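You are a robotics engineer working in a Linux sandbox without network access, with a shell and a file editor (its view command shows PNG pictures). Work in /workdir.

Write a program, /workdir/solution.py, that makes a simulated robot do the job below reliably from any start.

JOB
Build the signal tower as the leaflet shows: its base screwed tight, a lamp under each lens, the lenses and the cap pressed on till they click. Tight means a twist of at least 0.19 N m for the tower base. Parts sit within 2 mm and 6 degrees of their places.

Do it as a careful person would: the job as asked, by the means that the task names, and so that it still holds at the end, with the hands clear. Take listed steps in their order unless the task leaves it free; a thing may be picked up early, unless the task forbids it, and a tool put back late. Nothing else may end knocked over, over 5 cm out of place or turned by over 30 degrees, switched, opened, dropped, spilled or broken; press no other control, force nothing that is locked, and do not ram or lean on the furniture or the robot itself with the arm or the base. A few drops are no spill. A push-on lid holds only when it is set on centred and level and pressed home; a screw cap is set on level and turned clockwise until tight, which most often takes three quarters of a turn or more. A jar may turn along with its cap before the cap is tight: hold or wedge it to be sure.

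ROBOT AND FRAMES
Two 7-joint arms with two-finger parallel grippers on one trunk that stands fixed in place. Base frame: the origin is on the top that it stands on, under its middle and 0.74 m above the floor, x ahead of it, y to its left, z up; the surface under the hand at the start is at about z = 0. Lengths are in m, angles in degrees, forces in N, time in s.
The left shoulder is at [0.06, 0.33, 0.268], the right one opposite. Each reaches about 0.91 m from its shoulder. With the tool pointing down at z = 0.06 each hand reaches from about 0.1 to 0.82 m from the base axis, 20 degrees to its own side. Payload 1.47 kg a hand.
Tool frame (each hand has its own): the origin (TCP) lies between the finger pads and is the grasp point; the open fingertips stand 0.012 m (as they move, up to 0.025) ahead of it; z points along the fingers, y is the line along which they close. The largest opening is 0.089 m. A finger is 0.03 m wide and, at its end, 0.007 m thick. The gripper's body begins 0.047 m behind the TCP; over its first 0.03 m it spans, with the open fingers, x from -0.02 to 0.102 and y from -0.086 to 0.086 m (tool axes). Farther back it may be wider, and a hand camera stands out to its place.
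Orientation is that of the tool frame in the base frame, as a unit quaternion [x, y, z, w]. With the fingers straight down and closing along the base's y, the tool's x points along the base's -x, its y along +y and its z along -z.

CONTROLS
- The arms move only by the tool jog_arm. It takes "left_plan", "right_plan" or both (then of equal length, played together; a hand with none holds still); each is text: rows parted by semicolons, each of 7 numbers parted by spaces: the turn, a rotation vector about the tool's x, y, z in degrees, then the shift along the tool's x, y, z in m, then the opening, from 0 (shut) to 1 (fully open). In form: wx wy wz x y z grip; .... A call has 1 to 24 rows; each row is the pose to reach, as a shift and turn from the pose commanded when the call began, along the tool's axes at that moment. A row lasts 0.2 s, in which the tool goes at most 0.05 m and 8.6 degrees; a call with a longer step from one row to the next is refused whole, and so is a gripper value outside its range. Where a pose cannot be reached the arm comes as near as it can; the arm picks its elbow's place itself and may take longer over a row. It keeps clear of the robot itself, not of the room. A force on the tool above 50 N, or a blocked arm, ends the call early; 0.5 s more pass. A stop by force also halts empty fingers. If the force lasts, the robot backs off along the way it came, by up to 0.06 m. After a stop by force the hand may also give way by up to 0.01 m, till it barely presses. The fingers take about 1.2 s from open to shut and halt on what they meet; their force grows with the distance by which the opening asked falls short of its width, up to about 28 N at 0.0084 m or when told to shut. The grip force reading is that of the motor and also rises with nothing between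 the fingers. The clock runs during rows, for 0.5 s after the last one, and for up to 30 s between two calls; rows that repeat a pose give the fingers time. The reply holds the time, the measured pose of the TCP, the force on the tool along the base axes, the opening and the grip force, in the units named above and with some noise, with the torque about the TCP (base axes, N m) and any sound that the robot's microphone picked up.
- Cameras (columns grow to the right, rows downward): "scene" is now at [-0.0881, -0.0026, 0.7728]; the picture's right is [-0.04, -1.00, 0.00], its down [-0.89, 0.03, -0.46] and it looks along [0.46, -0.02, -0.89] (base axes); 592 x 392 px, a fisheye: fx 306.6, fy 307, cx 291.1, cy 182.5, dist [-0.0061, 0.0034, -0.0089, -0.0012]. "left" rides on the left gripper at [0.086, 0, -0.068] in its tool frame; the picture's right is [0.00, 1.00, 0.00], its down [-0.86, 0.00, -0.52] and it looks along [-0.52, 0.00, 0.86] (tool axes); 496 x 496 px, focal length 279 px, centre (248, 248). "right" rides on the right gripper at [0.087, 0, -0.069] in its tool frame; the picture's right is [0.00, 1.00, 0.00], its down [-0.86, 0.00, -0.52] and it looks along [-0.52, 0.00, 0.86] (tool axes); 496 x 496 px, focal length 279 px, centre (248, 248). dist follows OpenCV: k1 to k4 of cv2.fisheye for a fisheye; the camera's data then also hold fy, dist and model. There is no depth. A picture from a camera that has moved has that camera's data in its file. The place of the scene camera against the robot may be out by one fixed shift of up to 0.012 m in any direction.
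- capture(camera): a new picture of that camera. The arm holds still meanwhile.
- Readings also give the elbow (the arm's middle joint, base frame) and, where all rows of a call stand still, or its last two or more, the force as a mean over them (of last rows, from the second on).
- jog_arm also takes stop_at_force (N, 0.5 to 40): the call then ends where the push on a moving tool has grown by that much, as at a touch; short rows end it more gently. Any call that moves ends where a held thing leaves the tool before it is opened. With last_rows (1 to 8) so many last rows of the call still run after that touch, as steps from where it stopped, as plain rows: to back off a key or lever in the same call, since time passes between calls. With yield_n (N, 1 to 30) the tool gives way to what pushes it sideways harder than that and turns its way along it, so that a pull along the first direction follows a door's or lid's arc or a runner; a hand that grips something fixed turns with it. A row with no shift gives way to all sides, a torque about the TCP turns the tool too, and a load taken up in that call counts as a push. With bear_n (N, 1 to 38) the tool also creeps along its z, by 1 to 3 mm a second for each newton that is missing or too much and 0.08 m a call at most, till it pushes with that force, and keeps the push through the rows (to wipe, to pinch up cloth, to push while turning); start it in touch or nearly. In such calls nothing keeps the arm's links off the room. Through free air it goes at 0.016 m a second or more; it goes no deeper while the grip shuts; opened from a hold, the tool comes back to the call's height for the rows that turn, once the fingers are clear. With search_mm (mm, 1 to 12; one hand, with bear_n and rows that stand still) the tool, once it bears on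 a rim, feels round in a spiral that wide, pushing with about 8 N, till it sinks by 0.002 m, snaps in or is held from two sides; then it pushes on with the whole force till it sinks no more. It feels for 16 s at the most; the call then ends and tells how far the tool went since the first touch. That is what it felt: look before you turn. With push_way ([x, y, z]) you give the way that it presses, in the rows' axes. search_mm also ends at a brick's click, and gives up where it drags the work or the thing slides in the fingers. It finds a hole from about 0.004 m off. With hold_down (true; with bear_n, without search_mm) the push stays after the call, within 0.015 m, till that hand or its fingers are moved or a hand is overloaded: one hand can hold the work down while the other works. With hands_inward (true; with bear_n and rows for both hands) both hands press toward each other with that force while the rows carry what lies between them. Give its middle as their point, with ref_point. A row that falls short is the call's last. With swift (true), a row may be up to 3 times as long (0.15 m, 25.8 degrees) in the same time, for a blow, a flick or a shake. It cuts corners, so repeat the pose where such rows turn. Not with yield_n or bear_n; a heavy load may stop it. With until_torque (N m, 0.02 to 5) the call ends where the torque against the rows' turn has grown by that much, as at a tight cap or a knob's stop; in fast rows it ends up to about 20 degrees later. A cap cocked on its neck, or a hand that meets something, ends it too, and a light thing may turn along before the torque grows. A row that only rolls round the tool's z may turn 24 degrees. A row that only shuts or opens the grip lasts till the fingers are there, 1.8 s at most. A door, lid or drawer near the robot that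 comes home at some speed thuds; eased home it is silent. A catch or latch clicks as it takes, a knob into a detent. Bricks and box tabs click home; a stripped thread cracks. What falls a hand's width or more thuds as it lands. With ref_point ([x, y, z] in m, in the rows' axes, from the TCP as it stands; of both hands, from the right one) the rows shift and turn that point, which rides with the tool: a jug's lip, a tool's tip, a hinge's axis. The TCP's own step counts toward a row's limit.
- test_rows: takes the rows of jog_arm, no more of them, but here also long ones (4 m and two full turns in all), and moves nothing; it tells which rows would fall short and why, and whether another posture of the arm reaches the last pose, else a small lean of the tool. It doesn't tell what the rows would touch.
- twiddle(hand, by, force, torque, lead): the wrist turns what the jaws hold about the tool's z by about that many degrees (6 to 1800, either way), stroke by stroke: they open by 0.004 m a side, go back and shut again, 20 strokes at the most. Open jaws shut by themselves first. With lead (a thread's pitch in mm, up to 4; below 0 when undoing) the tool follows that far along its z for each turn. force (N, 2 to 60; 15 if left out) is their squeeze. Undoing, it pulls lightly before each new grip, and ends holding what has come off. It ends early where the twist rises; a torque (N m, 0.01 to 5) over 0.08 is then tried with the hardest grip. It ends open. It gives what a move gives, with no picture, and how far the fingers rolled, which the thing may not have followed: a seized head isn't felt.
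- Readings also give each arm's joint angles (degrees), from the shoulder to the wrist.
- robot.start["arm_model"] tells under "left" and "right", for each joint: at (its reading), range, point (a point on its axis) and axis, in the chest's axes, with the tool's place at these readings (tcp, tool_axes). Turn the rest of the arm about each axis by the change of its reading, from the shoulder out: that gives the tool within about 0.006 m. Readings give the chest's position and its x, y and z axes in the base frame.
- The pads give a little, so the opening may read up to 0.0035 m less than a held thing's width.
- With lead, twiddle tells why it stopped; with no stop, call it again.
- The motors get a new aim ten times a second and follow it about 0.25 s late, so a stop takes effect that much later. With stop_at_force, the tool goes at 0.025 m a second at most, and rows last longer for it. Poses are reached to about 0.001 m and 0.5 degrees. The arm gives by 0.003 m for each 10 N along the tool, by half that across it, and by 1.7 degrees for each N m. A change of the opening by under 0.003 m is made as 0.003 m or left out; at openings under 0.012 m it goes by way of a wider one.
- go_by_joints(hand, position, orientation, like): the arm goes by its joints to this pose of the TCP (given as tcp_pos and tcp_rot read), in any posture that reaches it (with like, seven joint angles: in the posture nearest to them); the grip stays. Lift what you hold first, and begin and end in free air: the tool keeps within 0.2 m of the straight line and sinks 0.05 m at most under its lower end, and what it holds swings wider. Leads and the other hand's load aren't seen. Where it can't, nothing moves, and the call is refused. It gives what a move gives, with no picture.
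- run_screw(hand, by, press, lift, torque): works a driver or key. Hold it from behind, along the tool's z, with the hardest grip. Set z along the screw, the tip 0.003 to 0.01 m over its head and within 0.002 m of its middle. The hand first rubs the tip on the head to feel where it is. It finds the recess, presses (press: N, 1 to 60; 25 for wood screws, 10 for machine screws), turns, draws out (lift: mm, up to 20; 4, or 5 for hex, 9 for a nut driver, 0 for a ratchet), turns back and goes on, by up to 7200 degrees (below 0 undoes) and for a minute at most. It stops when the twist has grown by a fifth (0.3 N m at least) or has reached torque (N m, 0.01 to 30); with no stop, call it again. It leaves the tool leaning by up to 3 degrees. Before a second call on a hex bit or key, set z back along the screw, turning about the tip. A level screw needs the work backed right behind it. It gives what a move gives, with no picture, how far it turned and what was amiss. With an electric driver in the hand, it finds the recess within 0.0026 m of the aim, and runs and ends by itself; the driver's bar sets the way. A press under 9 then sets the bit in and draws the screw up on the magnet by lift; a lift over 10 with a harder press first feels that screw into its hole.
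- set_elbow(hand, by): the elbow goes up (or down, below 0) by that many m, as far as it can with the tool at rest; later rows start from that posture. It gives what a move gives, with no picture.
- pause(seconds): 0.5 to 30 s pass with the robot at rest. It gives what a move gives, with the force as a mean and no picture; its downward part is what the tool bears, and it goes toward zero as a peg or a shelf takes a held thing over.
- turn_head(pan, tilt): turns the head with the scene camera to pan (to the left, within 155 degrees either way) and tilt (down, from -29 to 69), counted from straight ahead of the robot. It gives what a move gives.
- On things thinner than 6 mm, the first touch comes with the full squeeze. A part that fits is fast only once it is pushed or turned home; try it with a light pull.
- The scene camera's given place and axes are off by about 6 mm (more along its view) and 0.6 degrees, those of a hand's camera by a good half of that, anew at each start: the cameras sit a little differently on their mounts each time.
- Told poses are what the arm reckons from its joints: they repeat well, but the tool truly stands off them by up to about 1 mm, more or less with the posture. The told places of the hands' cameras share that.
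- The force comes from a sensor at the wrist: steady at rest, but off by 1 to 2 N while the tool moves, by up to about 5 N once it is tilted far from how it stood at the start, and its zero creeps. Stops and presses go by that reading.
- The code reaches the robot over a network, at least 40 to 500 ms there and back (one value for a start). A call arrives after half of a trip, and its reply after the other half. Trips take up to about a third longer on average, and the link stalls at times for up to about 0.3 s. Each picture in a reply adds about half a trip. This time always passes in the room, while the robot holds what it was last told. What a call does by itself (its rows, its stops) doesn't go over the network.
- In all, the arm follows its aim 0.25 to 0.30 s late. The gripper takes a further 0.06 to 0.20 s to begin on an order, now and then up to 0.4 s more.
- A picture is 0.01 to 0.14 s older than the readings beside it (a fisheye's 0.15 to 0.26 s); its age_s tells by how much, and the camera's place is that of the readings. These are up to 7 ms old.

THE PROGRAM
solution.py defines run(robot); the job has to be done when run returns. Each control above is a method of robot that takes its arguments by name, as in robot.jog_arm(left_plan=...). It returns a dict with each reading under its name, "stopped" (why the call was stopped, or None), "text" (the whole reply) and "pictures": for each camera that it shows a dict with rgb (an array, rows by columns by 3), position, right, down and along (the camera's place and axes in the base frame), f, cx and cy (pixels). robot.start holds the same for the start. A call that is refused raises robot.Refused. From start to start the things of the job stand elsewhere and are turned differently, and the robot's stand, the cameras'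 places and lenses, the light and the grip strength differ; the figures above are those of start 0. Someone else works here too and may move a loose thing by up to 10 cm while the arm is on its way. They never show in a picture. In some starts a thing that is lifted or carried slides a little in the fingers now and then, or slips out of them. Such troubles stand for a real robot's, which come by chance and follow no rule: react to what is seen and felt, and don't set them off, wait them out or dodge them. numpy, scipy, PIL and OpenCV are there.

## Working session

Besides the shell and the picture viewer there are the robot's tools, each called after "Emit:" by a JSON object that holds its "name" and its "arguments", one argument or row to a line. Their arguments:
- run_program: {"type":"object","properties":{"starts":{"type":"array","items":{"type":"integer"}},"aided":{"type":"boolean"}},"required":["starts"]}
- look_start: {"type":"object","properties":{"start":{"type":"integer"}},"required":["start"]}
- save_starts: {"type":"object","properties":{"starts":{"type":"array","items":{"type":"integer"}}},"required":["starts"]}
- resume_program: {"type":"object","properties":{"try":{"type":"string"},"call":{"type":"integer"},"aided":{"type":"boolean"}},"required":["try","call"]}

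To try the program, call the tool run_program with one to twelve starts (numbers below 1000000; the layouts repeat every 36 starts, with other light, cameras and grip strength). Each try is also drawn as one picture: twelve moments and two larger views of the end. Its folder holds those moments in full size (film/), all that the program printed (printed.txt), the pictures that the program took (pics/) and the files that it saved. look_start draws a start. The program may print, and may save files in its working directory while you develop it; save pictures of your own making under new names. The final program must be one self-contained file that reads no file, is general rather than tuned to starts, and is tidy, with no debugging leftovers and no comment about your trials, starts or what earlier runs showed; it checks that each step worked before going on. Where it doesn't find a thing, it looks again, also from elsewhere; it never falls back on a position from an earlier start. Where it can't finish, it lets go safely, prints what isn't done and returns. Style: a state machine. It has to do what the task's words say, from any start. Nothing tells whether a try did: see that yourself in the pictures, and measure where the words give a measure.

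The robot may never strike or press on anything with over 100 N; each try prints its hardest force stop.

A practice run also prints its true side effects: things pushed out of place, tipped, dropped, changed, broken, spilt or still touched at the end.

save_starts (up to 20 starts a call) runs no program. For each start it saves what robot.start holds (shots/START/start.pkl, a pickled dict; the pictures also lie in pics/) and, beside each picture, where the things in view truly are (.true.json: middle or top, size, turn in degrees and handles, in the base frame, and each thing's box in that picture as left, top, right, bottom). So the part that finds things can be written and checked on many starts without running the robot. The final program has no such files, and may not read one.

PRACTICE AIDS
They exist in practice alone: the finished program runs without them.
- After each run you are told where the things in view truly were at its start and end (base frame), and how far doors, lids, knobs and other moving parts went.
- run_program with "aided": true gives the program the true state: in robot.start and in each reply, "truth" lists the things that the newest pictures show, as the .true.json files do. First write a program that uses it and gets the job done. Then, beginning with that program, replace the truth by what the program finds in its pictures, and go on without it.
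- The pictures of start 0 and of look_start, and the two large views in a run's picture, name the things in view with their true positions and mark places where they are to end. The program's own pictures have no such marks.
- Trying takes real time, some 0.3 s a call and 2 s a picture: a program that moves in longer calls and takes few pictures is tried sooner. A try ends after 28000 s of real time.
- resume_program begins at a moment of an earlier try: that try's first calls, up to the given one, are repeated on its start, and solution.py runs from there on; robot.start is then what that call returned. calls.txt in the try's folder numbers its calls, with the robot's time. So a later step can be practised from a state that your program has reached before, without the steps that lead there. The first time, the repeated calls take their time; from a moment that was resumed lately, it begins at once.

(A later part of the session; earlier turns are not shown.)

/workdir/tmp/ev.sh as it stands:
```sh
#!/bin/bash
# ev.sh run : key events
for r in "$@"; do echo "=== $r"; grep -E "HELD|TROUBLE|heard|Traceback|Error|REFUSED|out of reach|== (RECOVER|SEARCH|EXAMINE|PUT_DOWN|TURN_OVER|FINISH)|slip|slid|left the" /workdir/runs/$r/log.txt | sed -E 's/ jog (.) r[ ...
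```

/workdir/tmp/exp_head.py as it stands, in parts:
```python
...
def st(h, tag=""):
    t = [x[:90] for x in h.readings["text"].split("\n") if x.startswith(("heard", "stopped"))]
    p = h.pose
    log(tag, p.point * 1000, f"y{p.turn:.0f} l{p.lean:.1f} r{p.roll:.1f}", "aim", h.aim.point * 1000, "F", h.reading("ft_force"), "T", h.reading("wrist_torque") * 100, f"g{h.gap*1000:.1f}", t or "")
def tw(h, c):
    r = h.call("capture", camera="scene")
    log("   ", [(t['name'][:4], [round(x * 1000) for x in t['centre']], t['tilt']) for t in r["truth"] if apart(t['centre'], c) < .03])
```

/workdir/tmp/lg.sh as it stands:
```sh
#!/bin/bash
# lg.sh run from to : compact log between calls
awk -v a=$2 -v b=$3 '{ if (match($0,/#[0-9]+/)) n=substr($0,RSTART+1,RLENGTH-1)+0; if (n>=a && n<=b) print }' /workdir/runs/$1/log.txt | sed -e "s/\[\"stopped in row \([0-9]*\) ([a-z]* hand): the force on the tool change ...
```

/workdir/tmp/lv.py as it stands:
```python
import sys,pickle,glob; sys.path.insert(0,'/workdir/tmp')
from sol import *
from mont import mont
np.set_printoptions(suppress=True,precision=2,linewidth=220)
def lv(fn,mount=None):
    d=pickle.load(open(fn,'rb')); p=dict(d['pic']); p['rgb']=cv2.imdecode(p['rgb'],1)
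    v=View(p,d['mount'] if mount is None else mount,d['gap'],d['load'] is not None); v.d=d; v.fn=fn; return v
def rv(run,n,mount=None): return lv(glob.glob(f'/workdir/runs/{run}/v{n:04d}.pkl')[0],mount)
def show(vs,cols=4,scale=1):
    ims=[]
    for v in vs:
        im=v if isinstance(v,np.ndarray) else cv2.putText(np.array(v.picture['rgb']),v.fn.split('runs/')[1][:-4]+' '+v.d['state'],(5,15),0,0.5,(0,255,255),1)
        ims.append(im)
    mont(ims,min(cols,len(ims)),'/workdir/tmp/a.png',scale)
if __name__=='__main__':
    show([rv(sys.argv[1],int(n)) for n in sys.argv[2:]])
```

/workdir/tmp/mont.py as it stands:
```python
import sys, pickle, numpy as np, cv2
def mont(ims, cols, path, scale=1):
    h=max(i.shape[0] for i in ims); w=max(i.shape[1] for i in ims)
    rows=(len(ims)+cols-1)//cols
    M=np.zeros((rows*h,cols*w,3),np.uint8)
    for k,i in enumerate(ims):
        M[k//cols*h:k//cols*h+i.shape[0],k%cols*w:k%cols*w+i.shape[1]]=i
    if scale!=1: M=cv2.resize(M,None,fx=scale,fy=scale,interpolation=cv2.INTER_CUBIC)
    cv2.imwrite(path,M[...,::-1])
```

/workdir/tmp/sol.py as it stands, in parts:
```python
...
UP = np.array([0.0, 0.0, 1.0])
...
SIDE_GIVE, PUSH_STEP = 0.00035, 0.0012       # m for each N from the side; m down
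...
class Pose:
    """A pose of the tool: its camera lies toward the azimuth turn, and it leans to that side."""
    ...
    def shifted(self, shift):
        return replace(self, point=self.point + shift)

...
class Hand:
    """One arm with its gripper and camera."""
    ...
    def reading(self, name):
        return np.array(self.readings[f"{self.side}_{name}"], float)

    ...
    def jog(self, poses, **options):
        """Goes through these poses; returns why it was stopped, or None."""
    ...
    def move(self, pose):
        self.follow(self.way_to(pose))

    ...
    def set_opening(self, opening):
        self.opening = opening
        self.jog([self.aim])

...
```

```bash
cd /workdir; tmp/ev.sh 025_start2 025_start4 025_start8 | grep -v "INSPECT 9\|top doesn't\|RECOVER cap" | cut -c1-110
```

```text
=== 025_start2
!! TROUBLE the fingers met something over the base
== RECOVER base #44
 #65 left HELD [-1. -0.1 -0.3] tilt 0
 #99 left HELD [-1.4 0.5 -0.2] tilt 1
 #124 right HELD [ 2. -0.3 -0.5] tilt 0
 #150 t351 r F[-0.3 -1.8 19.7] heard: snap'
 #169 left HELD [ 0. 0.4 -0.6] tilt 2
 #194 right HELD [0.5 0.3 0.7] tilt 0
 #218 t464 r F[-1.2 -1.1 19.5] heard: snap'
 #238 left HELD [-1.2 -0.1 0.5] tilt 0
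 #269 right HELD [0.5 0.2 0.6] tilt 0
 #295 t586 r F[-1.1 -1.2 19.9] heard: snap'
== TURN_OVER lamp #312
== TURN_OVER lamp #323
== TURN_OVER lamp #334
== TURN_OVER lamp #345
== TURN_OVER lamp #356
== TURN_OVER lamp #367
== TURN_OVER lamp #378
== TURN_OVER lamp #389
== TURN_OVER lamp #400
== TURN_OVER lamp #411
== TURN_OVER lamp #422
== TURN_OVER lamp #433
== TURN_OVER lamp #444
== TURN_OVER lamp #455
== TURN_OVER lamp #466
== TURN_OVER lamp #477
== TURN_OVER lamp #488
== TURN_OVER lamp #499
== TURN_OVER lamp #510
== TURN_OVER lamp #521
== FINISH lamp #525
=== 025_start4
 #48 left HELD [-0.5 -0.6 0.2] tilt 0
!! TROUBLE the base doesn't go on
== RECOVER base #140
== PUT_DOWN base #142
 #169 right HELD [-0.1 0.1 0.4] tilt 0
 #211 left HELD [-0.5 -0.6 1.2] tilt 0
 #236 right HELD [ 0.3 -0.2 -0.5] tilt 0
 #259 t580 r F[ 0.1 -3.1 17.9] heard: snap'
 #278 left HELD [-1.1 -0.7 0.1] tilt 2
 #303 right HELD [-0.1 -0.2 1. ] tilt 0
 #327 t714 r F[-0.1 -3. 20.2] heard: snap'
 #346 left HELD [-0.7 -0.5 0.3] tilt 0
 #371 right HELD [ 0.5 -0.3 -0.1] tilt 0
 #397 t852 r F[ 0.7 -2.1 18.6] heard: snap'
== TURN_OVER lamp #415
== TURN_OVER lamp #427
== TURN_OVER lamp #440
== TURN_OVER lamp #452
 #467 left HELD [-0.1 -0.5 0.9] tilt 0
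 #492 right HELD [-0.1 0.4 -0.6] tilt 0
 #515 t1114 r F[ 0.6 -2.5 17.1] heard: snap', 'hardest press of base, trunk or arm so far: 45 N', 'stops so fa
 #534 left HELD [0.1 0. 0.3] tilt 0
 #541 t1168 l F[-0.6 -0.1 5.2] heard: snap', 'hardest press of base, trunk or arm so far: 45 N', 'stops so far
 #545 t1174 l F[-0.5 -0.1 -3.5] heard: pop', 'hardest press of base, trunk or arm so far: 45 N', 'stops so far
!! TROUBLE the cap doesn't go on
== PUT_DOWN cap #614
 #615 t1292 jog l r16 p[163.9 -71.8 233.2] y-78 l18 F[-1.9 -2.2 4.4] Tz0.00 g0.0 [120, 6, -46, 110, 3, 84, -6]
!! TROUBLE the left arm was stopped: stopped in row 7 (left hand): the held thing left the tool; the commanded
== FINISH cap #786
=== 025_start8
 #50 left HELD [-0.3 0.2 -0.3] tilt 0
 #66 t210 jog l r24 p[192.5 92.3 52.5] y69 l1 F[ 0. -0.2 -0.7] Tz0.00 g66.5 [136, -106, -83, 160, -88, 107, -1
 #67 t212 jog l r3 p[191.7 92.2 53. ] y68 l1 F[ 0.5 0.2 -0.8] Tz0.00 g66.5 ['left hand out of reach, approache
 #68 t212 jog l r24 p[191. 92.3 53.8] y68 l1 F[-0.1 -0.4 -0.6] Tz0.00 g66.5 [138, -115, -82, 160, -91, 116, -1
 #69 t213 jog l r24 p[190.4 91.3 53.9] y68 l-0 F[ 0.5 -0.1 -0.7] Tz-0.01 g66.5 [139, -115, -82, 160, -91, 116,
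!! TROUBLE the left arm fell short
== RECOVER base #69
 #105 left HELD [-1.3 0.7 -0.6] tilt 2
 #138 right HELD [1.6 0.2 0.5] tilt 0
 #164 t399 r F[ 0. -2.6 17.8] heard: snap'
 #183 left HELD [-0.6 -0.6 -1.2] tilt 2
 #215 right HELD [ 1.2 -0.3 0. ] tilt 0
 #242 t536 r F[-0.1 -2.4 17.3] heard: snap'
 #261 left HELD [ 0.2 0.2 -0.8] tilt 0
 #292 right HELD [ 0. 0.4 -0.6] tilt 0
 #317 t668 r F[ 0. -1.8 17.6] heard: snap'
 #337 left HELD [-0.7 0.1 -1.2] tilt 0
 #362 right HELD [-0.1 0.7 -0.1] tilt 0
 #386 t796 r F[ 0.2 -2.9 18.4] heard: snap'
 #406 left HELD [-1.2 -0. -1.2] tilt 0
 #410 t843 l F[-0.3 -0.6 -0.1] heard: pop, pop'
 #411 t844 l F[-0.7 -0.5 1.8] heard: snap'
 #425 t866 l F[-0.8 1.5 10.3] heard: snap'
== FINISH #437
```

```bash
cd /workdir && tmp/ev.sh 025_start13 025_start22 025_start25 | cut -c1-110
```

```text
=== 025_start13
 #41 t100 jog l r19 p[172. 305.4 105.4] y20 l25 F[ 0.1 -0.4 0.2] Tz-0.01 g66.0 [26, -53, -34, 174, -15, 78, 35
 #42 t101 jog l r3 p[172.1 305.5 105.4] y20 l25 F[-0.2 -0.3 0.2] Tz0.00 g66.0 ["left hand out of reach, approa
 #43 t102 jog l r3 p[172.1 305.5 105.4] y20 l25 F[-0.1 -0.4 0.2] Tz0.00 g66.0 ["left hand out of reach, approa
!! TROUBLE the left arm fell short
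== RECOVER base #43
 #63 left HELD [-0.6 -0.2 -0.1] tilt 0
 #106 left HELD [-0.4 -0.3 -1.6] tilt 2
 #138 right HELD [-0. -0.2 3.1] tilt 1
!! TROUBLE the green doesn't go on
== RECOVER green #247
== PUT_DOWN green #249
 #268 left HELD [-1. 0.5 -0.3] tilt 0
 #294 t628 l F[-1.7 1.1 18.8] heard: snap'
 #311 left HELD [-0.1 0.4 -1. ] tilt 0
 #343 right HELD [-0.5 0.4 -0.5] tilt 0
 #366 t755 r F[-0.5 -1.3 16.7] heard: snap'
 #385 left HELD [ 0.4 0.1 -0.1] tilt 1
 #418 right HELD [-1.2 0.4 -0.1] tilt 0
 #442 t894 r F[-0.6 -1.3 17.5] heard: snap'
 #461 left HELD [ 0.8 -0. -1.7] tilt 0
 #494 right HELD [-0.1 0.5 -0.6] tilt 0
 #518 t1034 r F[-1.3 -0.1 18.3] heard: snap'
 #538 left HELD [ 0.7 -0.1 -2.1] tilt 0
 #560 t1111 l F[-1.3 1.4 10.9] heard: snap'
== FINISH #572
=== 025_start22
 #48 left HELD [-0.3 -0.1 0.4] tilt 0
 #82 left HELD [-0.4 0.7 -0.4] tilt 0
 #107 right HELD [ 0.1 -0. 5.4] tilt 0
!! TROUBLE the green doesn't go on
== RECOVER green #212
== PUT_DOWN green #214
 #232 right HELD [ 1.1 -0.2 -0.2] tilt 0
 #256 t544 r F[-2.3 -1.1 20.1] heard: snap'
 #275 left HELD [-0. 0.1 -0.6] tilt 0
 #300 right HELD [-1.1 0.5 -0.1] tilt 0
 #326 t674 r F[-0.4 -1.9 19.2] heard: snap'
 #345 left HELD [ 0.6 -0.4 0.2] tilt 0
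 #370 right HELD [ 1.2 0.1 -0.2] tilt 0
 #397 t806 r F[-1.5 -1.2 18.9] heard: snap'
== TURN_OVER lamp #416
== TURN_OVER lamp #428
 #442 left HELD [ 0.3 0.3 -1.1] tilt 0
 #467 right HELD [-0.8 0.4 0.2] tilt 0
 #492 t999 r F[-1.2 -1.1 20.4] heard: snap'
 #512 left HELD [-0.2 0.2 -3.1] tilt 0
 #522 t1056 l F[ 0.5 -0.5 0.9] heard: snap'
== FINISH #544
=== 025_start25
 #50 left HELD [-0.8 -0.2 0.5] tilt 0
 #88 left HELD [-1.8 0.5 -0.7] tilt 0
 #113 right HELD [-1.6 -0.1 -0.2] tilt 0
 #140 t360 r F[-2.2 -1.8 20.5] heard: snap'
 #159 left HELD [-1.6 0.1 -0.7] tilt 1
 #191 right HELD [-1. -0.3 0.2] tilt 0
 #215 t494 r F[-0.2 -1.7 19.5] heard: snap'
 #235 left HELD [-0.4 -0.1 -1.3] tilt 1
== SEARCH orange #261
 #273 right HELD [-1.1 -0.3 0.1] tilt 0
 #299 t647 r F[-0.1 -1.4 19.2] heard: snap'
 #319 left HELD [-1. -0.2 0.1] tilt 0
 #344 right HELD [-1.2 -0.4 -0.8] tilt 0
 #368 t778 r F[-0.9 -1.6 19.2] heard: snap'
 #387 left HELD [-1. 0.3 -2.6] tilt 0
 #406 t850 l F[-0.6 1.2 10.8] heard: snap'
== FINISH #418
```

```bash
cd /workdir && tmp/lg.sh 025_start2 38 47 210 | grep -v parts; echo; tmp/lg.sh 025_start2 306 336 170 | grep -v parts; cd tmp; python3 lv.py 025_start2 40 42 308 310
```

```text
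 #38 look left
 mounts [array([ 4. , -0.5, 1.5, -0.4, -0.9, -3.1]), array([-0.4, 0.1, -2.9, -0.6, -0.3, 0.4])]
== CHOOSE base #38
== APPROACH base #38
 #39 t82 jog l r15 p[226.8 320.9 117.7] y-60 l10 F[ 0. -0.2 0.1] Tz0.00 g65.9 [36, -62, -27, 175, -31, 75, -24] 
 #40 look left
 #41 t85 jog l r7 p[257.4 261.6 82.1] y-60 l10 F[0.1 0. 0. ] Tz0.00 g65.9 [49, -36, -29, 171, -28, 54, -15] 
 #42 look left
 part base [256.6 264.1 30.3] [0. 0. 1.] -> GRIP
== GRIP base #42
 #43 t87 jog l r3 p[258.2 261.8 82.2] y-60 l10 F[ 0.1 -0.1 0. ] Tz0.00 g65.9 
 #44 t89 jog l r12 {5} p[258. 261.6 66.1] y-60 l10 F[0. 0.2 0.3] Tz0.01 g65.9 [49, -32, -30, 172, -29, 50, -15] [stop8]
!! TROUBLE the fingers met something over the base
== RECOVER base #44
 #45 t90 jog l r3 p[258.3 261.6 66.3] y-60 l10 F[ 0.1 -0.1 0. ] Tz0.00 g65.9 
 #46 t93 jog l r10 p[257.7 261.5 359.9] y-60 l10 F[ 0.2 -0.2 0. ] Tz-0.01 g65.9 [52, -47, -14, 130, -14, 105, -20] 
 #47 t95 go_ l r1 p[299.9 400. 339.5] y0 l0 F[ 0.5 0. -0.1] Tz0.00 g65.9 [23, -51, -23, 135, -17, 94, 7] 
== INSPECT base #47

 #306 t608 jog l r18 p[337.4 451. 149.8] y-104 l-0 F[0.6 0. 0.2] Tz0.01 g33.5 [59, -86, -64, 150, -66, 99, -73] 
 #307 look left
 #308 t612 jog l r8 p[322.4 384.5 53.9] y-100 l0 F[ 0.5 -0.1 0.2] Tz0.01 g33.5 [61, -86, -82, 162, -81, 89, -58] 
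 part lamp [322.4 384.1 9. ] [0.2 1. 0. ] -> GRIP
== GRIP lamp #308
 #309 t613 jog l r3 p[322.4 384.5 53.9] y-100 l-0 F[ 0.6 -0.1 0.2] Tz0.01 g33.5 
 #310 t615 jog l r9 {5} p[323. 384.6 26.7] y-100 l-0 F[0.6 0. 0.1] Tz0.02 g33.5 [61, -85, -88, 162, -87, 86, -57] 
 #311 t617 jog l r1 p[323. 384.6 26.7] y-100 l-0 F[ 0.6 -0.1 0.1] Tz0.01 g17.3 
 #312 t618 jog l r3 p[322.4 384.5 47.2] y-100 l-0 F[ 0.6 -0.1 -0.1] Tz0.00 g17.3 
== TURN_OVER lamp #312
 #313 t621 jog l r7 p[400.3 420.8 45.8] y-100 l-0 F[ 0.8 -0.1 0. ] Tz0.00 g17.3 [73, -84, -86, 146, -84, 88, -61] 
 #314 t624 jog l r21 {3.0} p[400.4 420.6 26.7] y-100 l-0 F[ 0.7 -0.1 0.4] Tz0.00 g17.3 [74, -85, -90, 146, -87, 86, -61] [stop15]
 #315 t626 jog l r1 p[400.4 420.6 26.7] y-100 l-0 F[ 0.7 0. -0.1] Tz0.01 g34.0 
 #316 t627 jog l r3 p[400.3 420.7 55. ] y-100 l-0 F[0.7 0. 0. ] Tz0.00 g34.0 
== CHOOSE lamp #316
== APPROACH lamp #316
 #317 t629 jog l r9 p[411.4 487.3 150. ] y-100 l0 F[ 0.8 -0.1 0.1] Tz0.01 g34.0 [70, -80, -71, 135, -70, 96, -72] 
 #318 look left
 #319 t632 jog l r9 p[400.8 419.8 54.6] y-100 l0 F[0.8 0.1 0.2] Tz0.01 g34.0 [73, -83, -85, 146, -82, 87, -61] 
 part lamp [400.6 420.1 9. ] [0.2 1. 0. ] -> GRIP
== GRIP lamp #319
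 #320 t634 jog l r3 p[400.8 419.8 54.6] y-100 l0 F[ 0.7 -0.1 0.2] Tz0.01 g34.0 
 #321 t636 jog l r10 {5} p[400.6 420.4 27.8] y-100 l0 F[0.6 0. 0.1] Tz0.00 g34.0 [74, -84, -90, 146, -87, 85, -61] 
 #322 t638 jog l r1 p[400.6 420.5 27.7] y-100 l0 F[0.6 0. 0. ] Tz0.00 g17.3 
 #323 t639 jog l r3 p[400.5 420.1 47.4] y-100 l0 F[ 0.6 -0.2 0. ] Tz0.00 g17.3 
== TURN_OVER lamp #323
 #324 t641 jog l r5 p[400.1 421.1 47.2] y-100 l0 F[ 0.7 -0.2 0. ] Tz0.00 g17.3 
 #325 t645 jog l r21 {3.0} p[400.2 420.5 27.9] y-100 l0 F[ 0.6 -0.2 0.5] Tz0.01 g17.3 [74, -84, -90, 146, -87, 85, -61] [stop16]
 #326 t646 jog l r1 p[400.3 420.5 27.9] y-100 l0 F[0.7 0. 0. ] Tz0.01 g34.0 
 #327 t648 jog l r3 p[399.7 420.2 54.5] y-100 l0 F[0.7 0. 0. ] Tz0.01 g34.0 
== CHOOSE lamp #327
== APPROACH lamp #327
 #328 t650 jog l r9 p[412.3 487.2 149.9] y-100 l0 F[0.7 0.1 0.1] Tz0.01 g34.0 [71, -80, -71, 135, -70, 96, -72] 
 #329 look left
 #330 t653 jog l r9 p[399.9 420.5 54.7] y-100 l-0 F[ 0.8 0. -0.1] Tz0.00 g34.0 [73, -83, -85, 146, -82, 87, -62] 
 part lamp [400.4 420.6 9. ] [0.2 1. 0. ] -> GRIP
== GRIP lamp #330
 #331 t654 jog l r3 p[399.9 420.6 54.7] y-100 l-0 F[ 0.7 0. -0.1] Tz0.00 g34.0 
 #332 t657 jog l r10 {5} p[400.7 420.5 27.1] y-100 l-0 F[0.8 0. 0.1] Tz0.01 g34.0 [73, -84, -90, 146, -86, 85, -61] 
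 #333 t658 jog l r1 p[400.7 420.5 27.1] y-100 l-0 F[0.7 0.2 0.1] Tz0.01 g17.3 
 #334 t660 jog l r3 p[400.1 420.4 47.1] y-100 l-0 F[ 0.6 0.1 -0.1] Tz0.00 g17.3 
== TURN_OVER lamp #334
 #335 t662 jog l r5 p[400.4 420.3 46. ] y-100 l-0 F[ 0.7 0.1 -0.1] Tz0.00 g17.3 
 #336 t666 jog l r20 {3.0} p[400.3 420.4 27.3] y-100 l-0 F[ 0.5 -0.3 0.5] Tz0.00 g17.3 [73, -83, -90, 146, -86, 84, -61] [stop15]Traceback (most recent call last):
  File "/workdir/tmp/lv.py", line 16, in <module>
    show([rv(sys.argv[1],int(n)) for n in sys.argv[2:]])
          ~~^^^^^^^^^^^^^^^^^^^^
  File "/workdir/tmp/lv.py", line 8, in rv
    def rv(run,n,mount=None): return lv(glob.glob(f'/workdir/runs/{run}/v{n:04d}.pkl')[0],mount)
                                        ~~~~~~~~~~~~~~~~~~~~~~~~~~~~~~~~~~~~~~~~~~~~~~^^^
IndexError: list index out of range
```

View /workdir/tmp/a.png

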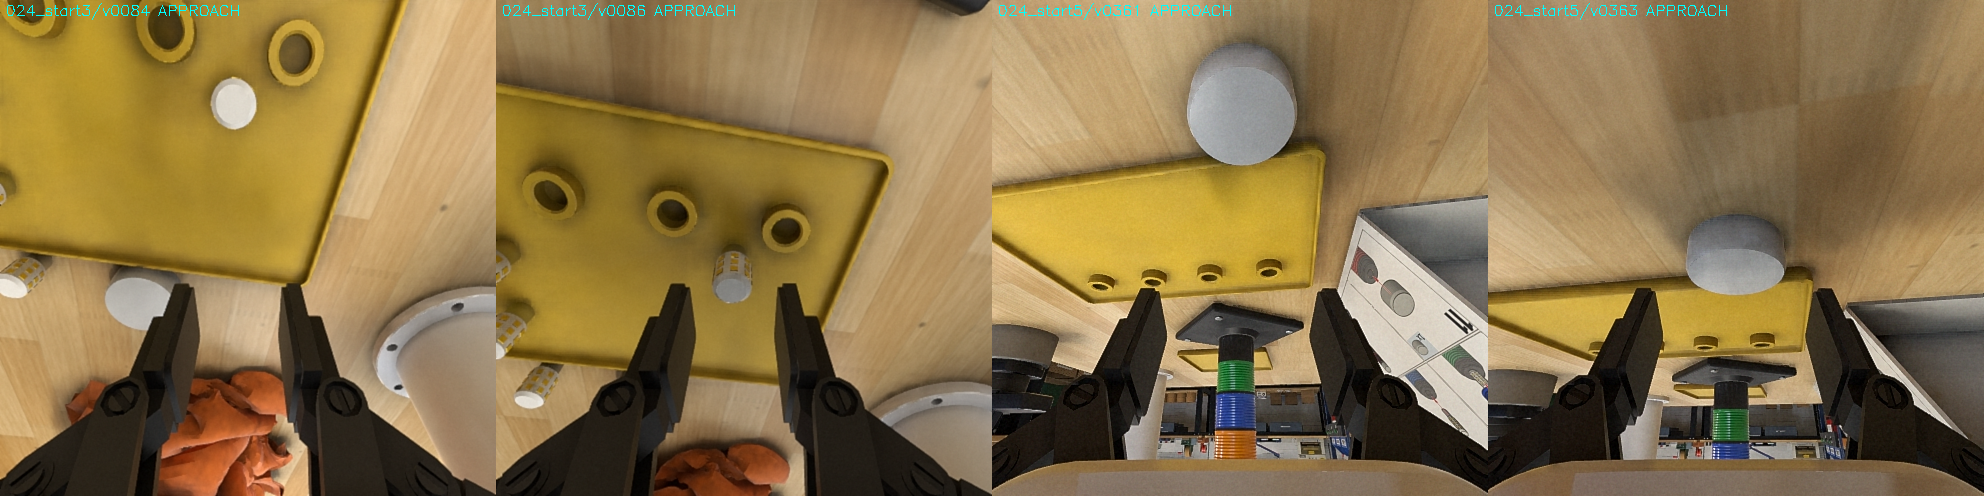

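```bash
cd /workdir/tmp && ls ../runs/025_start2 | tr '\n' ' ' | cut -c1-300; cat > t3.py <<'E'
from lv import *
run=sys.argv[1]; name=sys.argv[2]; a,b=int(sys.argv[3]),int(sys.argv[4]); last=None
for f in sorted(glob.glob(f'/workdir/runs/{run}/v*.pkl')):
    n=int(f[-8:-4])
    if a<=n<=b:
        d=pickle.load(open(f,'rb')); x=[(t['centre'],t['tilt'],t['yaw']) for t in d['truth'] if name in t['name']]
        if x and x!=last: print(n,d['state'],x); last=x
E
echo; python3 t3.py 025_start2 base 0 70; python3 lv.py 025_start2 40 42 307 318;  ../tmp/lg.sh 025_start2 47 64 150 | grep -v "parts\|jog"
```

```text
calls.txt film film.png log.txt map.png map_sorts.png pics printed.txt solution.py v0006.pkl v0008.pkl v0010.pkl v0012.pkl v0015.pkl v0017.pkl v0019.pkl v0021.pkl v0023.pkl v0025.pkl v0027.pkl v0029.pkl v0032.pkl v0034.pkl v0036.pkl v0038.pkl v0040.pkl v0042.pkl v0049.pkl v0051.pkl v0053.pkl v0055.p

6 SURVEY [([0.254, 0.265, 0.024], 0, -101.0)]
42 APPROACH [([0.314, 0.267, 0.024], 0, -94.0)]
65 CARRY [([0.265, 0.068, 0.137], 0, -134.0)]
 #47 t95 go_ l r1 p[299.9 400. 339.5] y0 l0 F[ 0.5 0. -0.1] Tz0.00 g65.9 [23, -51, -23, 135, -17, 94, 7] 
== INSPECT base #47
 #49 look left foot[317, 37, 17]y64
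 #51 look left foot[317, 37, 17]y64
 #53 look left foot[317, 37, 17]y64
 found None axis [317.5 37.4 0. ] -> CHOOSE
== CHOOSE base #53
== APPROACH base #53
 #55 look left
 part base [256.6 264.1 30.3] [0. 0. 1.] -> CHOOSE
== CHOOSE base #55
== APPROACH base #55
 #57 look left
 #59 look left
 part base [315.1 267.4 23.5] [0. 0. 1.] -> GRIP
== GRIP base #59
== CARRY base #63
```

View /workdir/tmp/a.png

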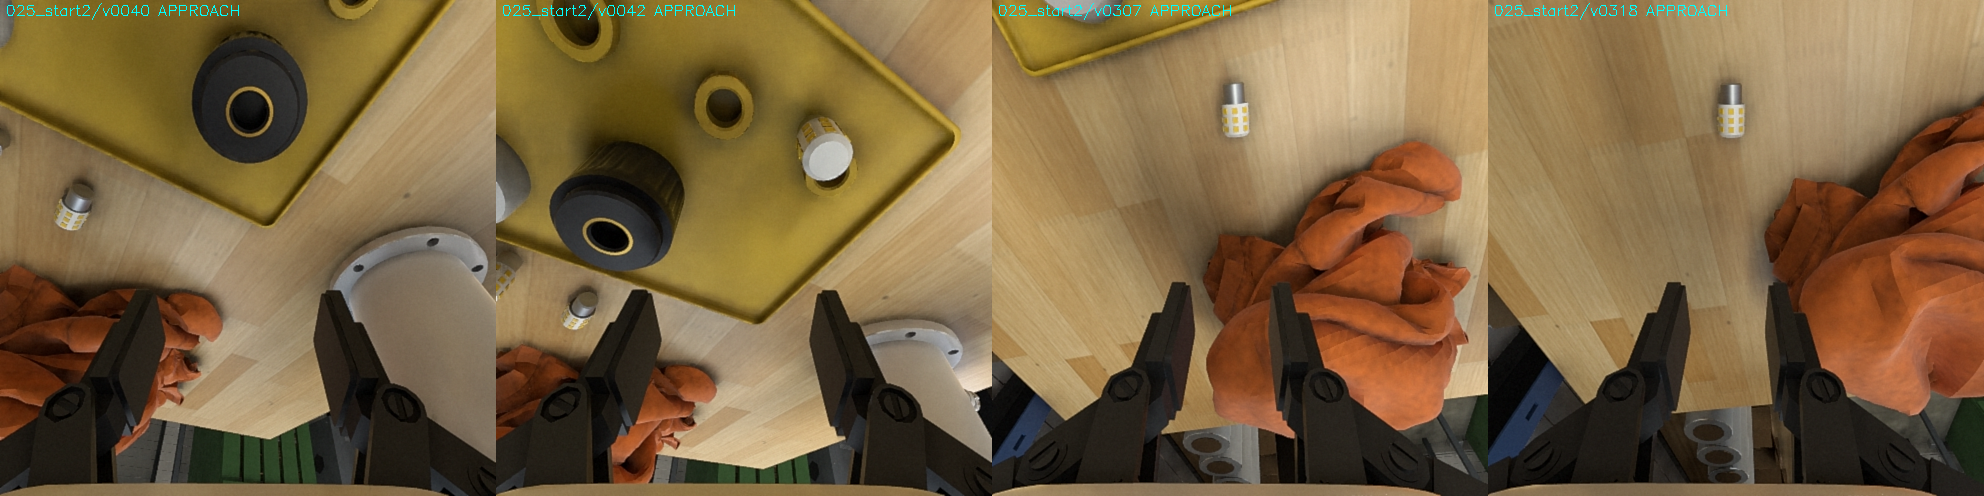

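```bash
cd /workdir && tmp/lg.sh 025_start4 409 462 130 | grep -E "==|part |r[0-9]+ \{" | grep -v "CHOOSE lamp"; echo ----; tmp/lg.sh 025_start4 46 66 170 | grep -v parts; cd tmp; python3 t3.py 025_start4 foot 0 170
```

```text
 part lamp [414.3 333.8 9. ] [0. 1. 0.] -> GRIP
== GRIP lamp #411
 #413 t888 jog l r10 {5} p[414. 334.1 27.1] y-92 l-0 F[-0.2 0.3 -1.2] Tz0.00 g34.3 [89, -53, -96, 147, -72, 57, -44] 
== TURN_OVER lamp #415
 #417 t899 jog l r21 {3.0} p[480.2 340.4 27. ] y-120 l-0 F[-0.3 -0.1 -0.7] Tz0.00 g17.2 [101, -59, -100, 133, -72, 63, -74] [stop1
== APPROACH lamp #419
 part lamp [480.6 339.9 9. ] [0.5 0.9 0. ] -> GRIP
== GRIP lamp #423
 #425 t917 jog l r10 {5} p[484.8 347.6 31.4] y60 l30 F[-0.5 0.6 -1.3] Tz0.08 g34.1 [111, -46, -119, 120, -20, 57, 64] 
== TURN_OVER lamp #427
 #429 t930 jog l r21 {3.0} p[476.8 340.7 42.2] y-0 l-60 F[-0.2 0. -1.3] Tz-0.04 g17.2 [53, -109, -129, 160, -176, 51, 52] ['the le
== APPROACH lamp #431
 part lamp [499.1 340.7 33.4] [-0. -0. 1.] -> CHOOSE
== APPROACH lamp #433
 part lamp [472.5 332.3 9. ] [-1. -0.3 0. ] -> GRIP
== GRIP lamp #436
 #438 t949 jog l r10 {5} p[472.7 332.8 26.9] y16 l-0 F[-0.3 0.1 -1.2] Tz0.00 g34.3 [98, -81, -92, 134, -85, 83, 67] ['stops so far
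== TURN_OVER lamp #440
 #442 t963 jog l r20 {3.0} p[479.4 340.1 27.1] y-120 l-0 F[-0.5 0.1 -0.2] Tz0.00 g17.7 [98, -90, -89, 132, -89, 91, -70] ['stops s
== APPROACH lamp #444
 part lamp [481.4 340.1 9. ] [0.5 0.9 0. ] -> GRIP
== GRIP lamp #448
 #450 t981 jog l r10 {5} p[485.7 348. 31.8] y60 l30 F[-0.9 0.3 -1.4] Tz0.09 g34.3 [98, -87, -95, 115, -59, 83, 89] ['stops so far:
== TURN_OVER lamp #452
 #454 t994 jog l r21 {3.0} p[478. 343.5 46.4] y0 l-60 F[-0.4 0.6 -1.5] Tz-0.12 g17.9 [58, -102, -124, 161, -176, 51, 60] ['the lef
== APPROACH lamp #457
 part lamp [500.7 344.7 16.4] [0. 0. 1.] -> GRIP
== GRIP lamp #461
----
 #46 t108 jog l r3 p[171.5 234.3 56.1] y-10 l18 F[ 0.2 -0.1 -0.7] Tz0.01 g49.1 
== CARRY base #46
 #47 t112 jog l r13 p[201.3 9.9 166.2] y-30 l18 F[ 0.6 0. -0.7] Tz0.03 g49.1 [70, -6, -9, 133, 9, 69, 27] 
 #48 look left foot[217, 1, 17]y51 HELD true-believed [-0.5 -0.6 0.2] tilt 0
 axis [217. 0. 0.]
== SEAT base #48
 #49 t114 jog l r3 p[221.6 -1.9 166. ] y-30 l18 F[-0.2 -0.1 -0.3] Tz0.01 g49.1 
 #50 t116 jog l r6 p[221.4 -2.1 75.1] y-30 l18 F[ 0.1 -0.1 -0.6] Tz0.02 g49.1 
 #51 t118 jog l r22 {3.0} p[220.8 -2.3 72.5] y-30 l18 F[-0.9 -0.4 0.2] Tz0.04 g49.1 [68, 8, -8, 134, 12, 54, 21] [stop6]
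 #52 t120 jog l r3 p[220.9 -2.4 72.5] y-30 l18 F[-1.1 0.3 2.6] Tz0.04 g49.1 
 #53 t122 jog l r3 p[220.6 -2.4 69.9] y-30 l18 F[-0.8 -0.3 -0.7] Tz0.03 g49.1 
 #54 t123 jog l r3 p[220.5 -2.4 68.7] y-30 l18 F[ 0.9 -0.9 -2.1] Tz0.04 g49.1 
 #55 t124 jog l r3 p[220.5 -2.4 68.7] y-30 l18 F[0.4 0.1 0.1] Tz0.04 g49.1 
 #56 t126 jog l r3 p[220.5 -2.4 68.7] y-30 l18 F[-0.2 1.3 3. ] Tz0.05 g49.1 
 #57 t128 jog l r3 p[220.5 -2.4 68.7] y-30 l18 F[-1.6 1.1 7.5] Tz0.06 g49.1 
 #58 t129 jog l r4 p[220.5 -2.4 68.8] y-30 l18 F[ 1.1 -0.8 -2.9] Tz0.04 g49.1 
 #59 t131 jog l r3 p[221.3 -2.3 75.4] y-30 l18 F[ 0.2 0.1 -1. ] Tz0.00 g49.1 
 #60 t132 jog l r3 p[222.2 -2.6 75.1] y-30 l18 F[ 0. 0.2 -0.9] Tz0.02 g49.1 
 #61 t134 jog l r22 {3.0} p[221.6 -2.5 72.7] y-30 l18 F[-0.5 -0.1 0.5] Tz0.02 g49.1 [67, 8, -8, 134, 12, 54, 21] [stop6]
 #62 t136 jog l r3 p[221.4 -2.6 72.6] y-30 l18 F[-1.6 0.7 2.8] Tz0.01 g49.1 
 #63 t138 jog l r3 p[220.8 -2.2 70.2] y-30 l18 F[-2. -1.5 -0.1] Tz0.03 g49.1 
 #64 t139 jog l r3 p[220.9 -2.2 68.5] y-30 l18 F[-0.5 -0.9 -1.5] Tz0.01 g49.1 
 #65 t140 jog l r3 p[220.9 -2.3 68.5] y-30 l18 F[-0.1 2.7 1. ] Tz0.00 g49.1 
 #66 t142 jog l r3 p[220.9 -2.2 68.5] y-30 l18 F[-0.9 1.5 2.8] Tz0.01 g49.1 
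6 SURVEY [([0.217, 0.001, 0.017], 0, 51.0)]
148 INSPECT [([0.214, 0.007, 0.017], 0, 52.0)]
```

```bash
cd /workdir && tmp/lg.sh 025_start4 533 548 150 | sed "s/'hardest.*//"; grep -m1 -n "hardest" runs/025_start4/log.txt | cut -c1-420; echo ----; tmp/lg.sh 025_start8 404 416 190
```

```text
 #533 t1156 jog l r16 p[222.1 58.1 293.7] y-100 l18 F[-0.5 0.1 -2. ] Tz-0.03 g49.1 [154, -55, -57, 120, -41, 114, 8] [
 #534 look left foot[214, 7, 17]y52 red[214, 7, 191] HELD true-believed [0.1 0. 0.3] tilt 0
 axis [214.7 7.1 0. ]
== SEAT cap #534
 #535 t1158 jog l r4 p[214. 2.6 293.3] y-100 l18 F[-0.3 0.2 -2.1] Tz-0.01 g49.1 [
 #536 t1160 jog l r4 p[213.4 2.5 246.5] y-100 l18 F[-0.5 0. -2. ] Tz-0.03 g48.9 [
 #537 t1162 jog l r22 {3.0} p[213.4 2.2 244.5] y-100 l18 F[-0.5 -0.1 -0.7] Tz-0.03 g48.9 [163, -48, -70, 118, -42, 102, 7] [
 #538 t1163 jog l r3 p[213.3 2.1 244.4] y-100 l18 F[-0.3 0. 0.9] Tz-0.02 g48.9 [
 #539 t1165 jog l r3 p[213.2 1.6 244.2] y-100 l18 F[-0.4 0.5 3. ] Tz-0.03 g48.9 [
 #540 t1166 jog l r3 p[213.2 2. 243.5] y-100 l18 F[-0.6 0.1 4.1] Tz-0.04 g48.9 [
 #541 t1168 jog l r3 p[213.1 1.7 242.4] y-100 l18 F[-0.6 -0.1 5.2] Tz-0.01 g48.9 ['heard: snap', 
 #542 t1170 jog l r3 p[213.1 1.3 242.5] y-100 l18 F[-0.9 1. 7.4] Tz-0.02 g48.9 [
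 #543 t1171 jog l r5 p[212.9 1.4 242.5] y-100 l18 F[-0.3 0.7 -1.7] Tz-0.03 g48.9 [
 #544 t1173 jog l r3 p[213.1 1.8 242.5] y-100 l18 F[ -0.7 -0.3 -14.2] Tz-0.04 g48.9 [
 #545 t1174 jog l r3 p[213.3 0.8 250.1] y-100 l18 F[-0.5 -0.1 -3.5] Tz-0.03 g48.9 ['heard: pop', 
 #546 t1176 jog l r3 p[213.2 1.3 246.1] y-100 l18 F[ 0.1 0. -3.5] Tz-0.01 g48.9 [
 #547 t1177 jog l r3 p[214.2 2.2 246.5] y-100 l18 F[-0.4 0.1 -2.7] Tz-0.04 g48.9 [
 #548 t1180 jog l r22 {3.0} p[213.9 2.2 243.7] y-100 l18 F[-0.4 -0.2 -0.9] Tz-0.02 g48.9 [162, -47, -70, 118, -42, 102, 6] [
569: #454 t994 jog l r21 {'stop_at_force': 3.0} p[478.  343.5  46.4] y0 l-60 F[-0.4  0.6 -1.5] Tz-0.12 g17.9 [58, -102, -124, 161, -176, 51, 60] ['the left forearm leant on something, up to 46 N', 'hardest press of base, trunk or arm so far: 45 N', 'stops so far: 2', 'stopped in row 4 (left hand): the arm was blocked (forearm on something outside); the commanded pose is now the measured one']
----
 #404 t830 jog l r3 p[385. 342.8 53.1] y70 l-0 F[-0.4 0.5 -0.7] Tz0.00 g49.7 
== CARRY cap #404
 #405 t834 jog l r18 p[135.6 141.5 274.8] y-40 l0 F[ 0.2 -0.1 -0.9] Tz0.00 g49.7 [123, -72, -30, 149, -29, 99, 68] 
 #406 look left foot[193, 92, 17]y124 red[193, 92, 191] HELD true-believed [-1.2 -0. -1.2] tilt 0
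 axis [193.9 93.3 0. ]
== SEAT cap #406
 #407 t836 jog l r5 p[194.3 93.3 274.2] y-40 l-0 F[-0.1 0. -1.1] Tz0.00 g49.7 
 #408 t838 jog l r3 p[193.7 93.8 247.4] y-40 l-0 F[-0.1 0.1 -0.9] Tz0.01 g49.7 
 #409 t842 jog l r22 {3.0} p[194.3 92.9 238. ] y-40 l-0 F[-0.2 0. -0.9] Tz0.01 g49.7 [125, -65, -45, 147, -40, 90, 62] [stop15]
 #410 t843 jog l r3 p[194. 93.8 237.2] y-40 l-0 F[-0.3 -0.6 -0.1] Tz0.00 g49.7 ['heard: pop, pop']
 #411 t844 jog l r3 p[194. 93.3 236.9] y-40 l-0 F[-0.7 -0.5 1.8] Tz0.00 g49.7 ['heard: snap']
 #412 t846 jog l r3 p[194. 92.8 236.8] y-40 l-0 F[-0.9 -0.7 3.6] Tz0.00 g49.7 
 #413 t847 jog l r3 p[193.9 92.1 236.7] y-40 l-0 F[-1.3 -0.7 6.1] Tz0.00 g49.7 
 #414 t848 jog l r3 p[193.4 92. 236.6] y-40 l-0 F[ 0.1 -0.3 7.9] Tz0.00 g49.7 
 #415 t850 jog l r5 p[193.6 91.8 236.9] y-40 l-0 F[-0.3 0.1 0. ] Tz0.01 g49.7 
 #416 t852 jog l r1 p[193.6 91.8 236.8] y-40 l-0 F[ 0.2 0.2 -0.8] Tz0.00 g66.5 
```

```bash
cd /workdir && cat tmp/exp_head.py; tmp/lg.sh 025_start8 416 438 150 | grep -v "^==" | cut -c1-130; grep -h "part cap" runs/025*/log.txt; sed -n '405,413p' runs/025_start8/calls.txt | cut -c1-200
```

```text
import pickle
np.set_printoptions(suppress=True, precision=1, linewidth=220)
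LOG = open("log.txt", "w", buffering=1)
def log(*a): print(*a, file=LOG)
def st(h, tag=""):
    t = [x[:90] for x in h.readings["text"].split("\n") if x.startswith(("heard", "stopped"))]
    p = h.pose
    log(tag, p.point * 1000, f"y{p.turn:.0f} l{p.lean:.1f} r{p.roll:.1f}", "aim", h.aim.point * 1000, "F", h.reading("ft_force"), "T", h.reading("wrist_torque") * 100, f"g{h.gap*1000:.1f}", t or "")
def tw(h, c):
    r = h.call("capture", camera="scene")
    log("   ", [(t['name'][:4], [round(x * 1000) for x in t['centre']], t['tilt']) for t in r["truth"] if apart(t['centre'], c) < .03])
 #416 t852 jog l r1 p[193.6 91.8 236.8] y-40 l-0 F[ 0.2 0.2 -0.8] Tz0.00 g66.5 
 #417 t853 jog l r3 p[193.7 92.1 258.3] y-40 l-0 F[-0.7 -0.4 -0.9] Tz0.00 g66.5 
 #418 t854 jog l r3 p[194.5 93.4 272.6] y-40 l-0 F[-0.1 0. -0.9] Tz0.00 g66.5 
 #419 t856 jog l r1 p[194.4 93.4 272.5] y-40 l-0 F[-0.2 -0.3 -0.8] Tz0.00 g0.0 
 #420 t858 jog l r3 p[193.4 93.5 258.5] y-40 l-0 F[-0.2 0.4 -1.1] Tz0.01 g0.0 
 #421 t861 jog l r17 {3.0} p[194.1 93.1 252.2] y-40 l-0 F[-0.6 -0.3 0.3] Tz0.01 g0.0 [125, -64, -43, 145, -38, 91, 62] [stop11]
 #422 t862 jog l r3 p[194.1 93.1 252.2] y-40 l-0 F[-0.5 0.1 1.6] Tz0.01 g0.0 
 #423 t863 jog l r3 p[194.2 92.9 252.1] y-40 l-0 F[-0.7 0.2 3.5] Tz0.01 g0.0 
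 #424 t865 jog l r3 p[194.4 92.6 252. ] y-40 l-0 F[-1. 0.4 5.8] Tz0.01 g0.0 
 #425 t866 jog l r3 p[194.1 92.2 251.7] y-40 l-0 F[-0.8 1.5 10.3] Tz-0.01 g0.0 ['heard: snap']
 #426 t868 jog l r3 p[193.6 92.3 250.8] y-40 l-0 F[0.2 1. 9.8] Tz0.00 g0.0 
 #427 t869 jog l r3 p[194.1 92.2 250.7] y-40 l0 F[-0.9 0.7 11.7] Tz0.00 g0.0 
 #428 t870 jog l r3 p[193.9 92. 250.7] y-40 l-0 F[-0.3 1.8 13.7] Tz-0.01 g0.0 
 #429 t872 jog l r3 p[194.1 92.4 250.7] y-40 l-0 F[-1.1 0.6 15.5] Tz0.00 g0.0 
 #430 t873 jog l r3 p[193.8 92.4 250.7] y-40 l-0 F[-0.4 0.5 17.4] Tz0.00 g0.0 
 #431 t874 jog l r3 p[193.8 92.1 250.7] y-40 l-0 F[-0.1 2.1 21.6] Tz-0.01 g0.0 
 #432 t877 jog l r8 p[194.2 92.2 250.8] y-40 l0 F[-0.7 0.5 2. ] Tz0.02 g0.0 [125, -63, -44, 145, -38, 91, 61] 
 #433 t878 jog l r3 p[194.3 92.1 258.3] y-40 l0 F[ 0.1 0.1 -0.8] Tz0.00 g0.0 
 #434 t880 jog l r5 p[193.7 93.5 282.9] y-40 l-0 F[-0.1 -0.1 -1.1] Tz0.01 g75.7 
 #435 look left foot[193, 92, 17]y124 red[193, 92, 190] cap[193, 92, 216]
 #436 t883 jog l r7 p[137.3 140.9 287.9] y-40 l-0 F[ 0.3 -0.1 -0.9] Tz0.00 g75.7 [123, -70, -29, 147, -28, 100, 67] 
 #437 look left foot[193, 92, 17]y124 red[193, 92, 190] cap[193, 92, 216]
 found ('cap', array([194. , 92.6, 215.1])) axis [193.9 93.3 0. ] -> CHOOSE
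 #438 t888 jog l r15 p[300.6 400.1 340. ] y0 l-0 F[-0.1 -0.3 -0.7] Tz0.00 g75.7 [96, -91, -30, 127, -45, 134, 61] 
   part cap [318.3 256.1  11.9] [0. 0. 1.] -> GRIP
   part cap [337.3 247.9  11. ] [0. 0. 1.] -> GRIP
   part cap [366.3 304.6  11.1] [0. 0. 1.] -> GRIP
   part cap [408.8 234.3  14.2] [0. 0. 1.] -> GRIP
   part cap [385.1 343.2  13.1] [0. 0. 1.] -> GRIP
405 834.2 s jog_arm
406 834.4 s capture
407 836.5 s jog_arm
408 837.9 s jog_arm
409 841.6 s jog_arm
410 843.0 s jog_arm
411 844.3 s jog_arm
412 845.7 s jog_arm
413 847.1 s jog_arm
```

```bash
cd /workdir && cat tmp/sol.py tmp/exp_head.py > solution.py && cat >> solution.py <<'E'
def run(robot):
    r = dict(robot.start); h = Hand("left", robot, r)
    c = np.array([.1939, .0928, 0])
    h.set_opening(0.066)
    p = Pose(c + [0, 0, .2362], -40)
    h.move(p.shifted(0.04 * UP)); h.move(p); st(h, "at")
    for g in (0.056, 0.052, 0.0):
        h.set_opening(g); st(h, "grip")
    zero = h.reading("ft_force")
    for k in range(14):
        felt = h.reading("ft_force") - zero
        h.jog([h.aim.shifted(np.r_[SIDE_GIVE * felt[:2], 0.0008])] * 3); st(h, f"pull{k}")
        if k in (4, 8): tw(h, c)
    tw(h, c)
E
```

```text
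(no output)
```

Emit:
{"name": "resume_program", "arguments": {
  "try": "runs/025_start8",
  "call": 434,
  "aided": true
}}

```text
start 8: the program ran to its end; ended at 909 s after 23 calls; force stops 0; side effects: st cap is still touched; picture: runs/026_start8/film.png
truly, at the start (base frame, m): weighted tower foot middle [0.192, 0.092, 0.017], turned 124.0 degrees; plug-in lamp middle [0.327, 0.303, 0.02], turned 143.0 degrees; plug-in lamp middle [0.247, 0.274, 0.02], turned -30.0 degrees; plug-in lamp middle [0.303, 0.349, 0.02], turned 96.0 degrees; plug-in lamp middle [0.33, 0.413, 0.016], turned 42.0 degrees; tower base middle [0.227, 0.417, 0.02], turned 109.0 degrees; green lens middle [0.332, -0.161, 0.026], turned 90.0 degrees; blue lens middle [0.415, -0.175, 0.022], turned -99.0 degrees; orange lens middle [0.332, -0.079, 0.026], turned 90.0 degrees; red lens middle [0.256, -0.127, 0.026], turned -103.0 degrees; tower cap middle [0.384, 0.342, 0.014], turned 86.0 degrees; signal tower leaflet middle [0.569, 0.079, 0.133], turned -91.0 degrees; box of terminals middle [0.748, -0.069, 0.215], turned -90.0 degrees; box of crimp lugs middle [0.738, 0.085, 0.2], turned -91.0 degrees; box of crimp lugs middle [0.832, 0.086, 0.2], turned -91.0 degrees; box of wood screws middle [0.733, 0.226, 0.17], turned -91.0 degrees
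truly, at the end (base frame, m): weighted tower foot middle [0.193, 0.092, 0.017], turned 124.0 degrees; plug-in lamp middle [0.194, 0.095, 0.114], turned 144.0 degrees; plug-in lamp middle [0.193, 0.092, 0.066], turned -44.0 degrees; plug-in lamp middle [0.194, 0.095, 0.152], turned 95.0 degrees; plug-in lamp middle [0.194, 0.095, 0.19], turned -19.0 degrees; tower base middle [0.193, 0.092, 0.04], turned -122.0 degrees; green lens middle [0.193, 0.095, 0.086], turned -170.0 degrees; blue lens middle [0.193, 0.095, 0.124], turned -29.0 degrees; orange lens middle [0.194, 0.095, 0.162], turned 101.0 degrees; red lens middle [0.194, 0.095, 0.201], turned -103.0 degrees; tower cap middle [0.194, 0.096, 0.227], turned -24.0 degrees; lens tray middle [0.291, -0.12, 0.006], turned -90.0 degrees; lamp tray middle [0.321, 0.3, 0.007], turned -90.0 degrees; signal tower leaflet middle [0.569, 0.079, 0.133], turned -91.0 degrees; box of wall plugs middle [0.743, -0.383, 0.26], turned -90.0 degrees
```

```bash
cd /workdir && cut -c1-210 runs/026_start8/log.txt
```

```text
at [193.6  92.8 236.3] y-40 l0.0 r0.0 aim [193.8  92.8 236.2] F [-0.5 -0.1 -0.6] T [ 1. -7.  1.] g65.5 
grip [193.6  92.8 236.3] y-40 l0.0 r0.0 aim [193.8  92.8 236.2] F [-0.5  0.  -0.7] T [ 0. -7.  1.] g56.4 
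grip [193.6  92.8 236.3] y-40 l0.0 r0.0 aim [193.8  92.8 236.2] F [-0.2 -0.1 -0.9] T [ 2. -4.  1.] g52.4 
grip [193.7  92.7 236.5] y-40 l0.0 r0.0 aim [193.8  92.8 236.2] F [ 0.  -0.6 -0.7] T [5. 1. 1.] g49.7 
pull0 [193.8  92.7 236.5] y-40 l0.0 r0.0 aim [193.8  92.8 237. ] F [-0.4 -0.6 -0.5] T [ 6. -5.  1.] g49.7 
pull1 [194.1  92.3 237.5] y-40 l-0.0 r-0.1 aim [193.7  92.8 237.8] F [-0.5 -0.2  0. ] T [ 1. -4.  1.] g49.7 
pull2 [194.   92.3 237.8] y-40 l0.0 r0.0 aim [193.5  92.9 238.6] F [-0.3  0.  -2.3] T [-2. -4.  1.] g49.7 
pull3 [193.7  92.9 238.8] y-40 l-0.0 r-0.1 aim [193.4  93.1 239.4] F [-0.1 -0.3 -2.9] T [-2. -1.  0.] g49.7 
pull4 [193.7  92.8 239.3] y-40 l-0.0 r-0.1 aim [193.4  93.3 240.2] F [ 0.1  0.  -2.7] T [-4.  2.  1.] g49.7 
    [('weig', [193, 92, 17], 0), ('plug', [193, 93, 107], 0), ('plug', [193, 92, 66], 0), ('plug', [193, 93, 145], 0), ('plug', [193, 93, 183], 0), ('towe', [193, 92, 40], 0), ('gree', [193, 93, 79], 0), ('blue
pull5 [193.7  93.6 240.9] y-40 l-0.0 r-0.1 aim [193.4  93.5 241. ] F [-0.1  0.1 -2.6] T [-9. -1.  1.] g49.7 
pull6 [193.7  93.6 241.3] y-40 l0.0 r0.0 aim [193.4  93.7 241.8] F [-0.2  0.1 -2.7] T [-2. -3.  1.] g49.7 
pull7 [193.5  93.7 241.9] y-40 l0.0 r0.0 aim [193.3  94.  242.6] F [ 0.   0.3 -3. ] T [-5. -1.  0.] g49.7 
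pull8 [193.5  93.7 242.3] y-40 l0.0 r0.0 aim [193.3  94.3 243.4] F [-0.2  0.2 -3.1] T [-3. -3.  0.] g49.7 
    [('weig', [193, 92, 17], 0), ('plug', [193, 94, 110], 0), ('plug', [193, 92, 66], 0), ('plug', [193, 94, 148], 0), ('plug', [193, 94, 186], 0), ('towe', [193, 92, 40], 0), ('gree', [193, 94, 82], 0), ('blue
pull9 [193.5  95.  243.7] y-40 l0.0 r0.0 aim [193.2  94.5 244.2] F [ 0.2 -0.2 -2.9] T [4. 3. 0.] g49.7 
pull10 [193.5  95.  244.1] y-40 l0.0 r0.0 aim [193.3  94.7 245. ] F [ 0.1 -0.3 -2.7] T [5. 1. 0.] g49.7 
pull11 [194.5  95.  244.9] y-40 l0.0 r0.0 aim [193.3  94.8 245.8] F [ 0.1 -0.5 -2.6] T [7. 0. 0.] g49.7 
pull12 [194.2  95.2 245.8] y-40 l0.0 r0.0 aim [193.4  94.8 246.6] F [ 0.  -0.3 -2.5] T [ 5. -1.  0.] g49.7 
pull13 [194.3  95.2 246.7] y-40 l0.0 r0.0 aim [193.4  94.9 247.4] F [ 0.1 -0.4 -2.7] T [6. 1. 0.] g49.7 
    [('weig', [193, 92, 17], 0), ('plug', [194, 95, 114], 0), ('plug', [193, 92, 66], 0), ('plug', [194, 95, 152], 0), ('plug', [194, 95, 190], 0), ('towe', [193, 92, 40], 0), ('gree', [193, 95, 86], 0), ('blue
```

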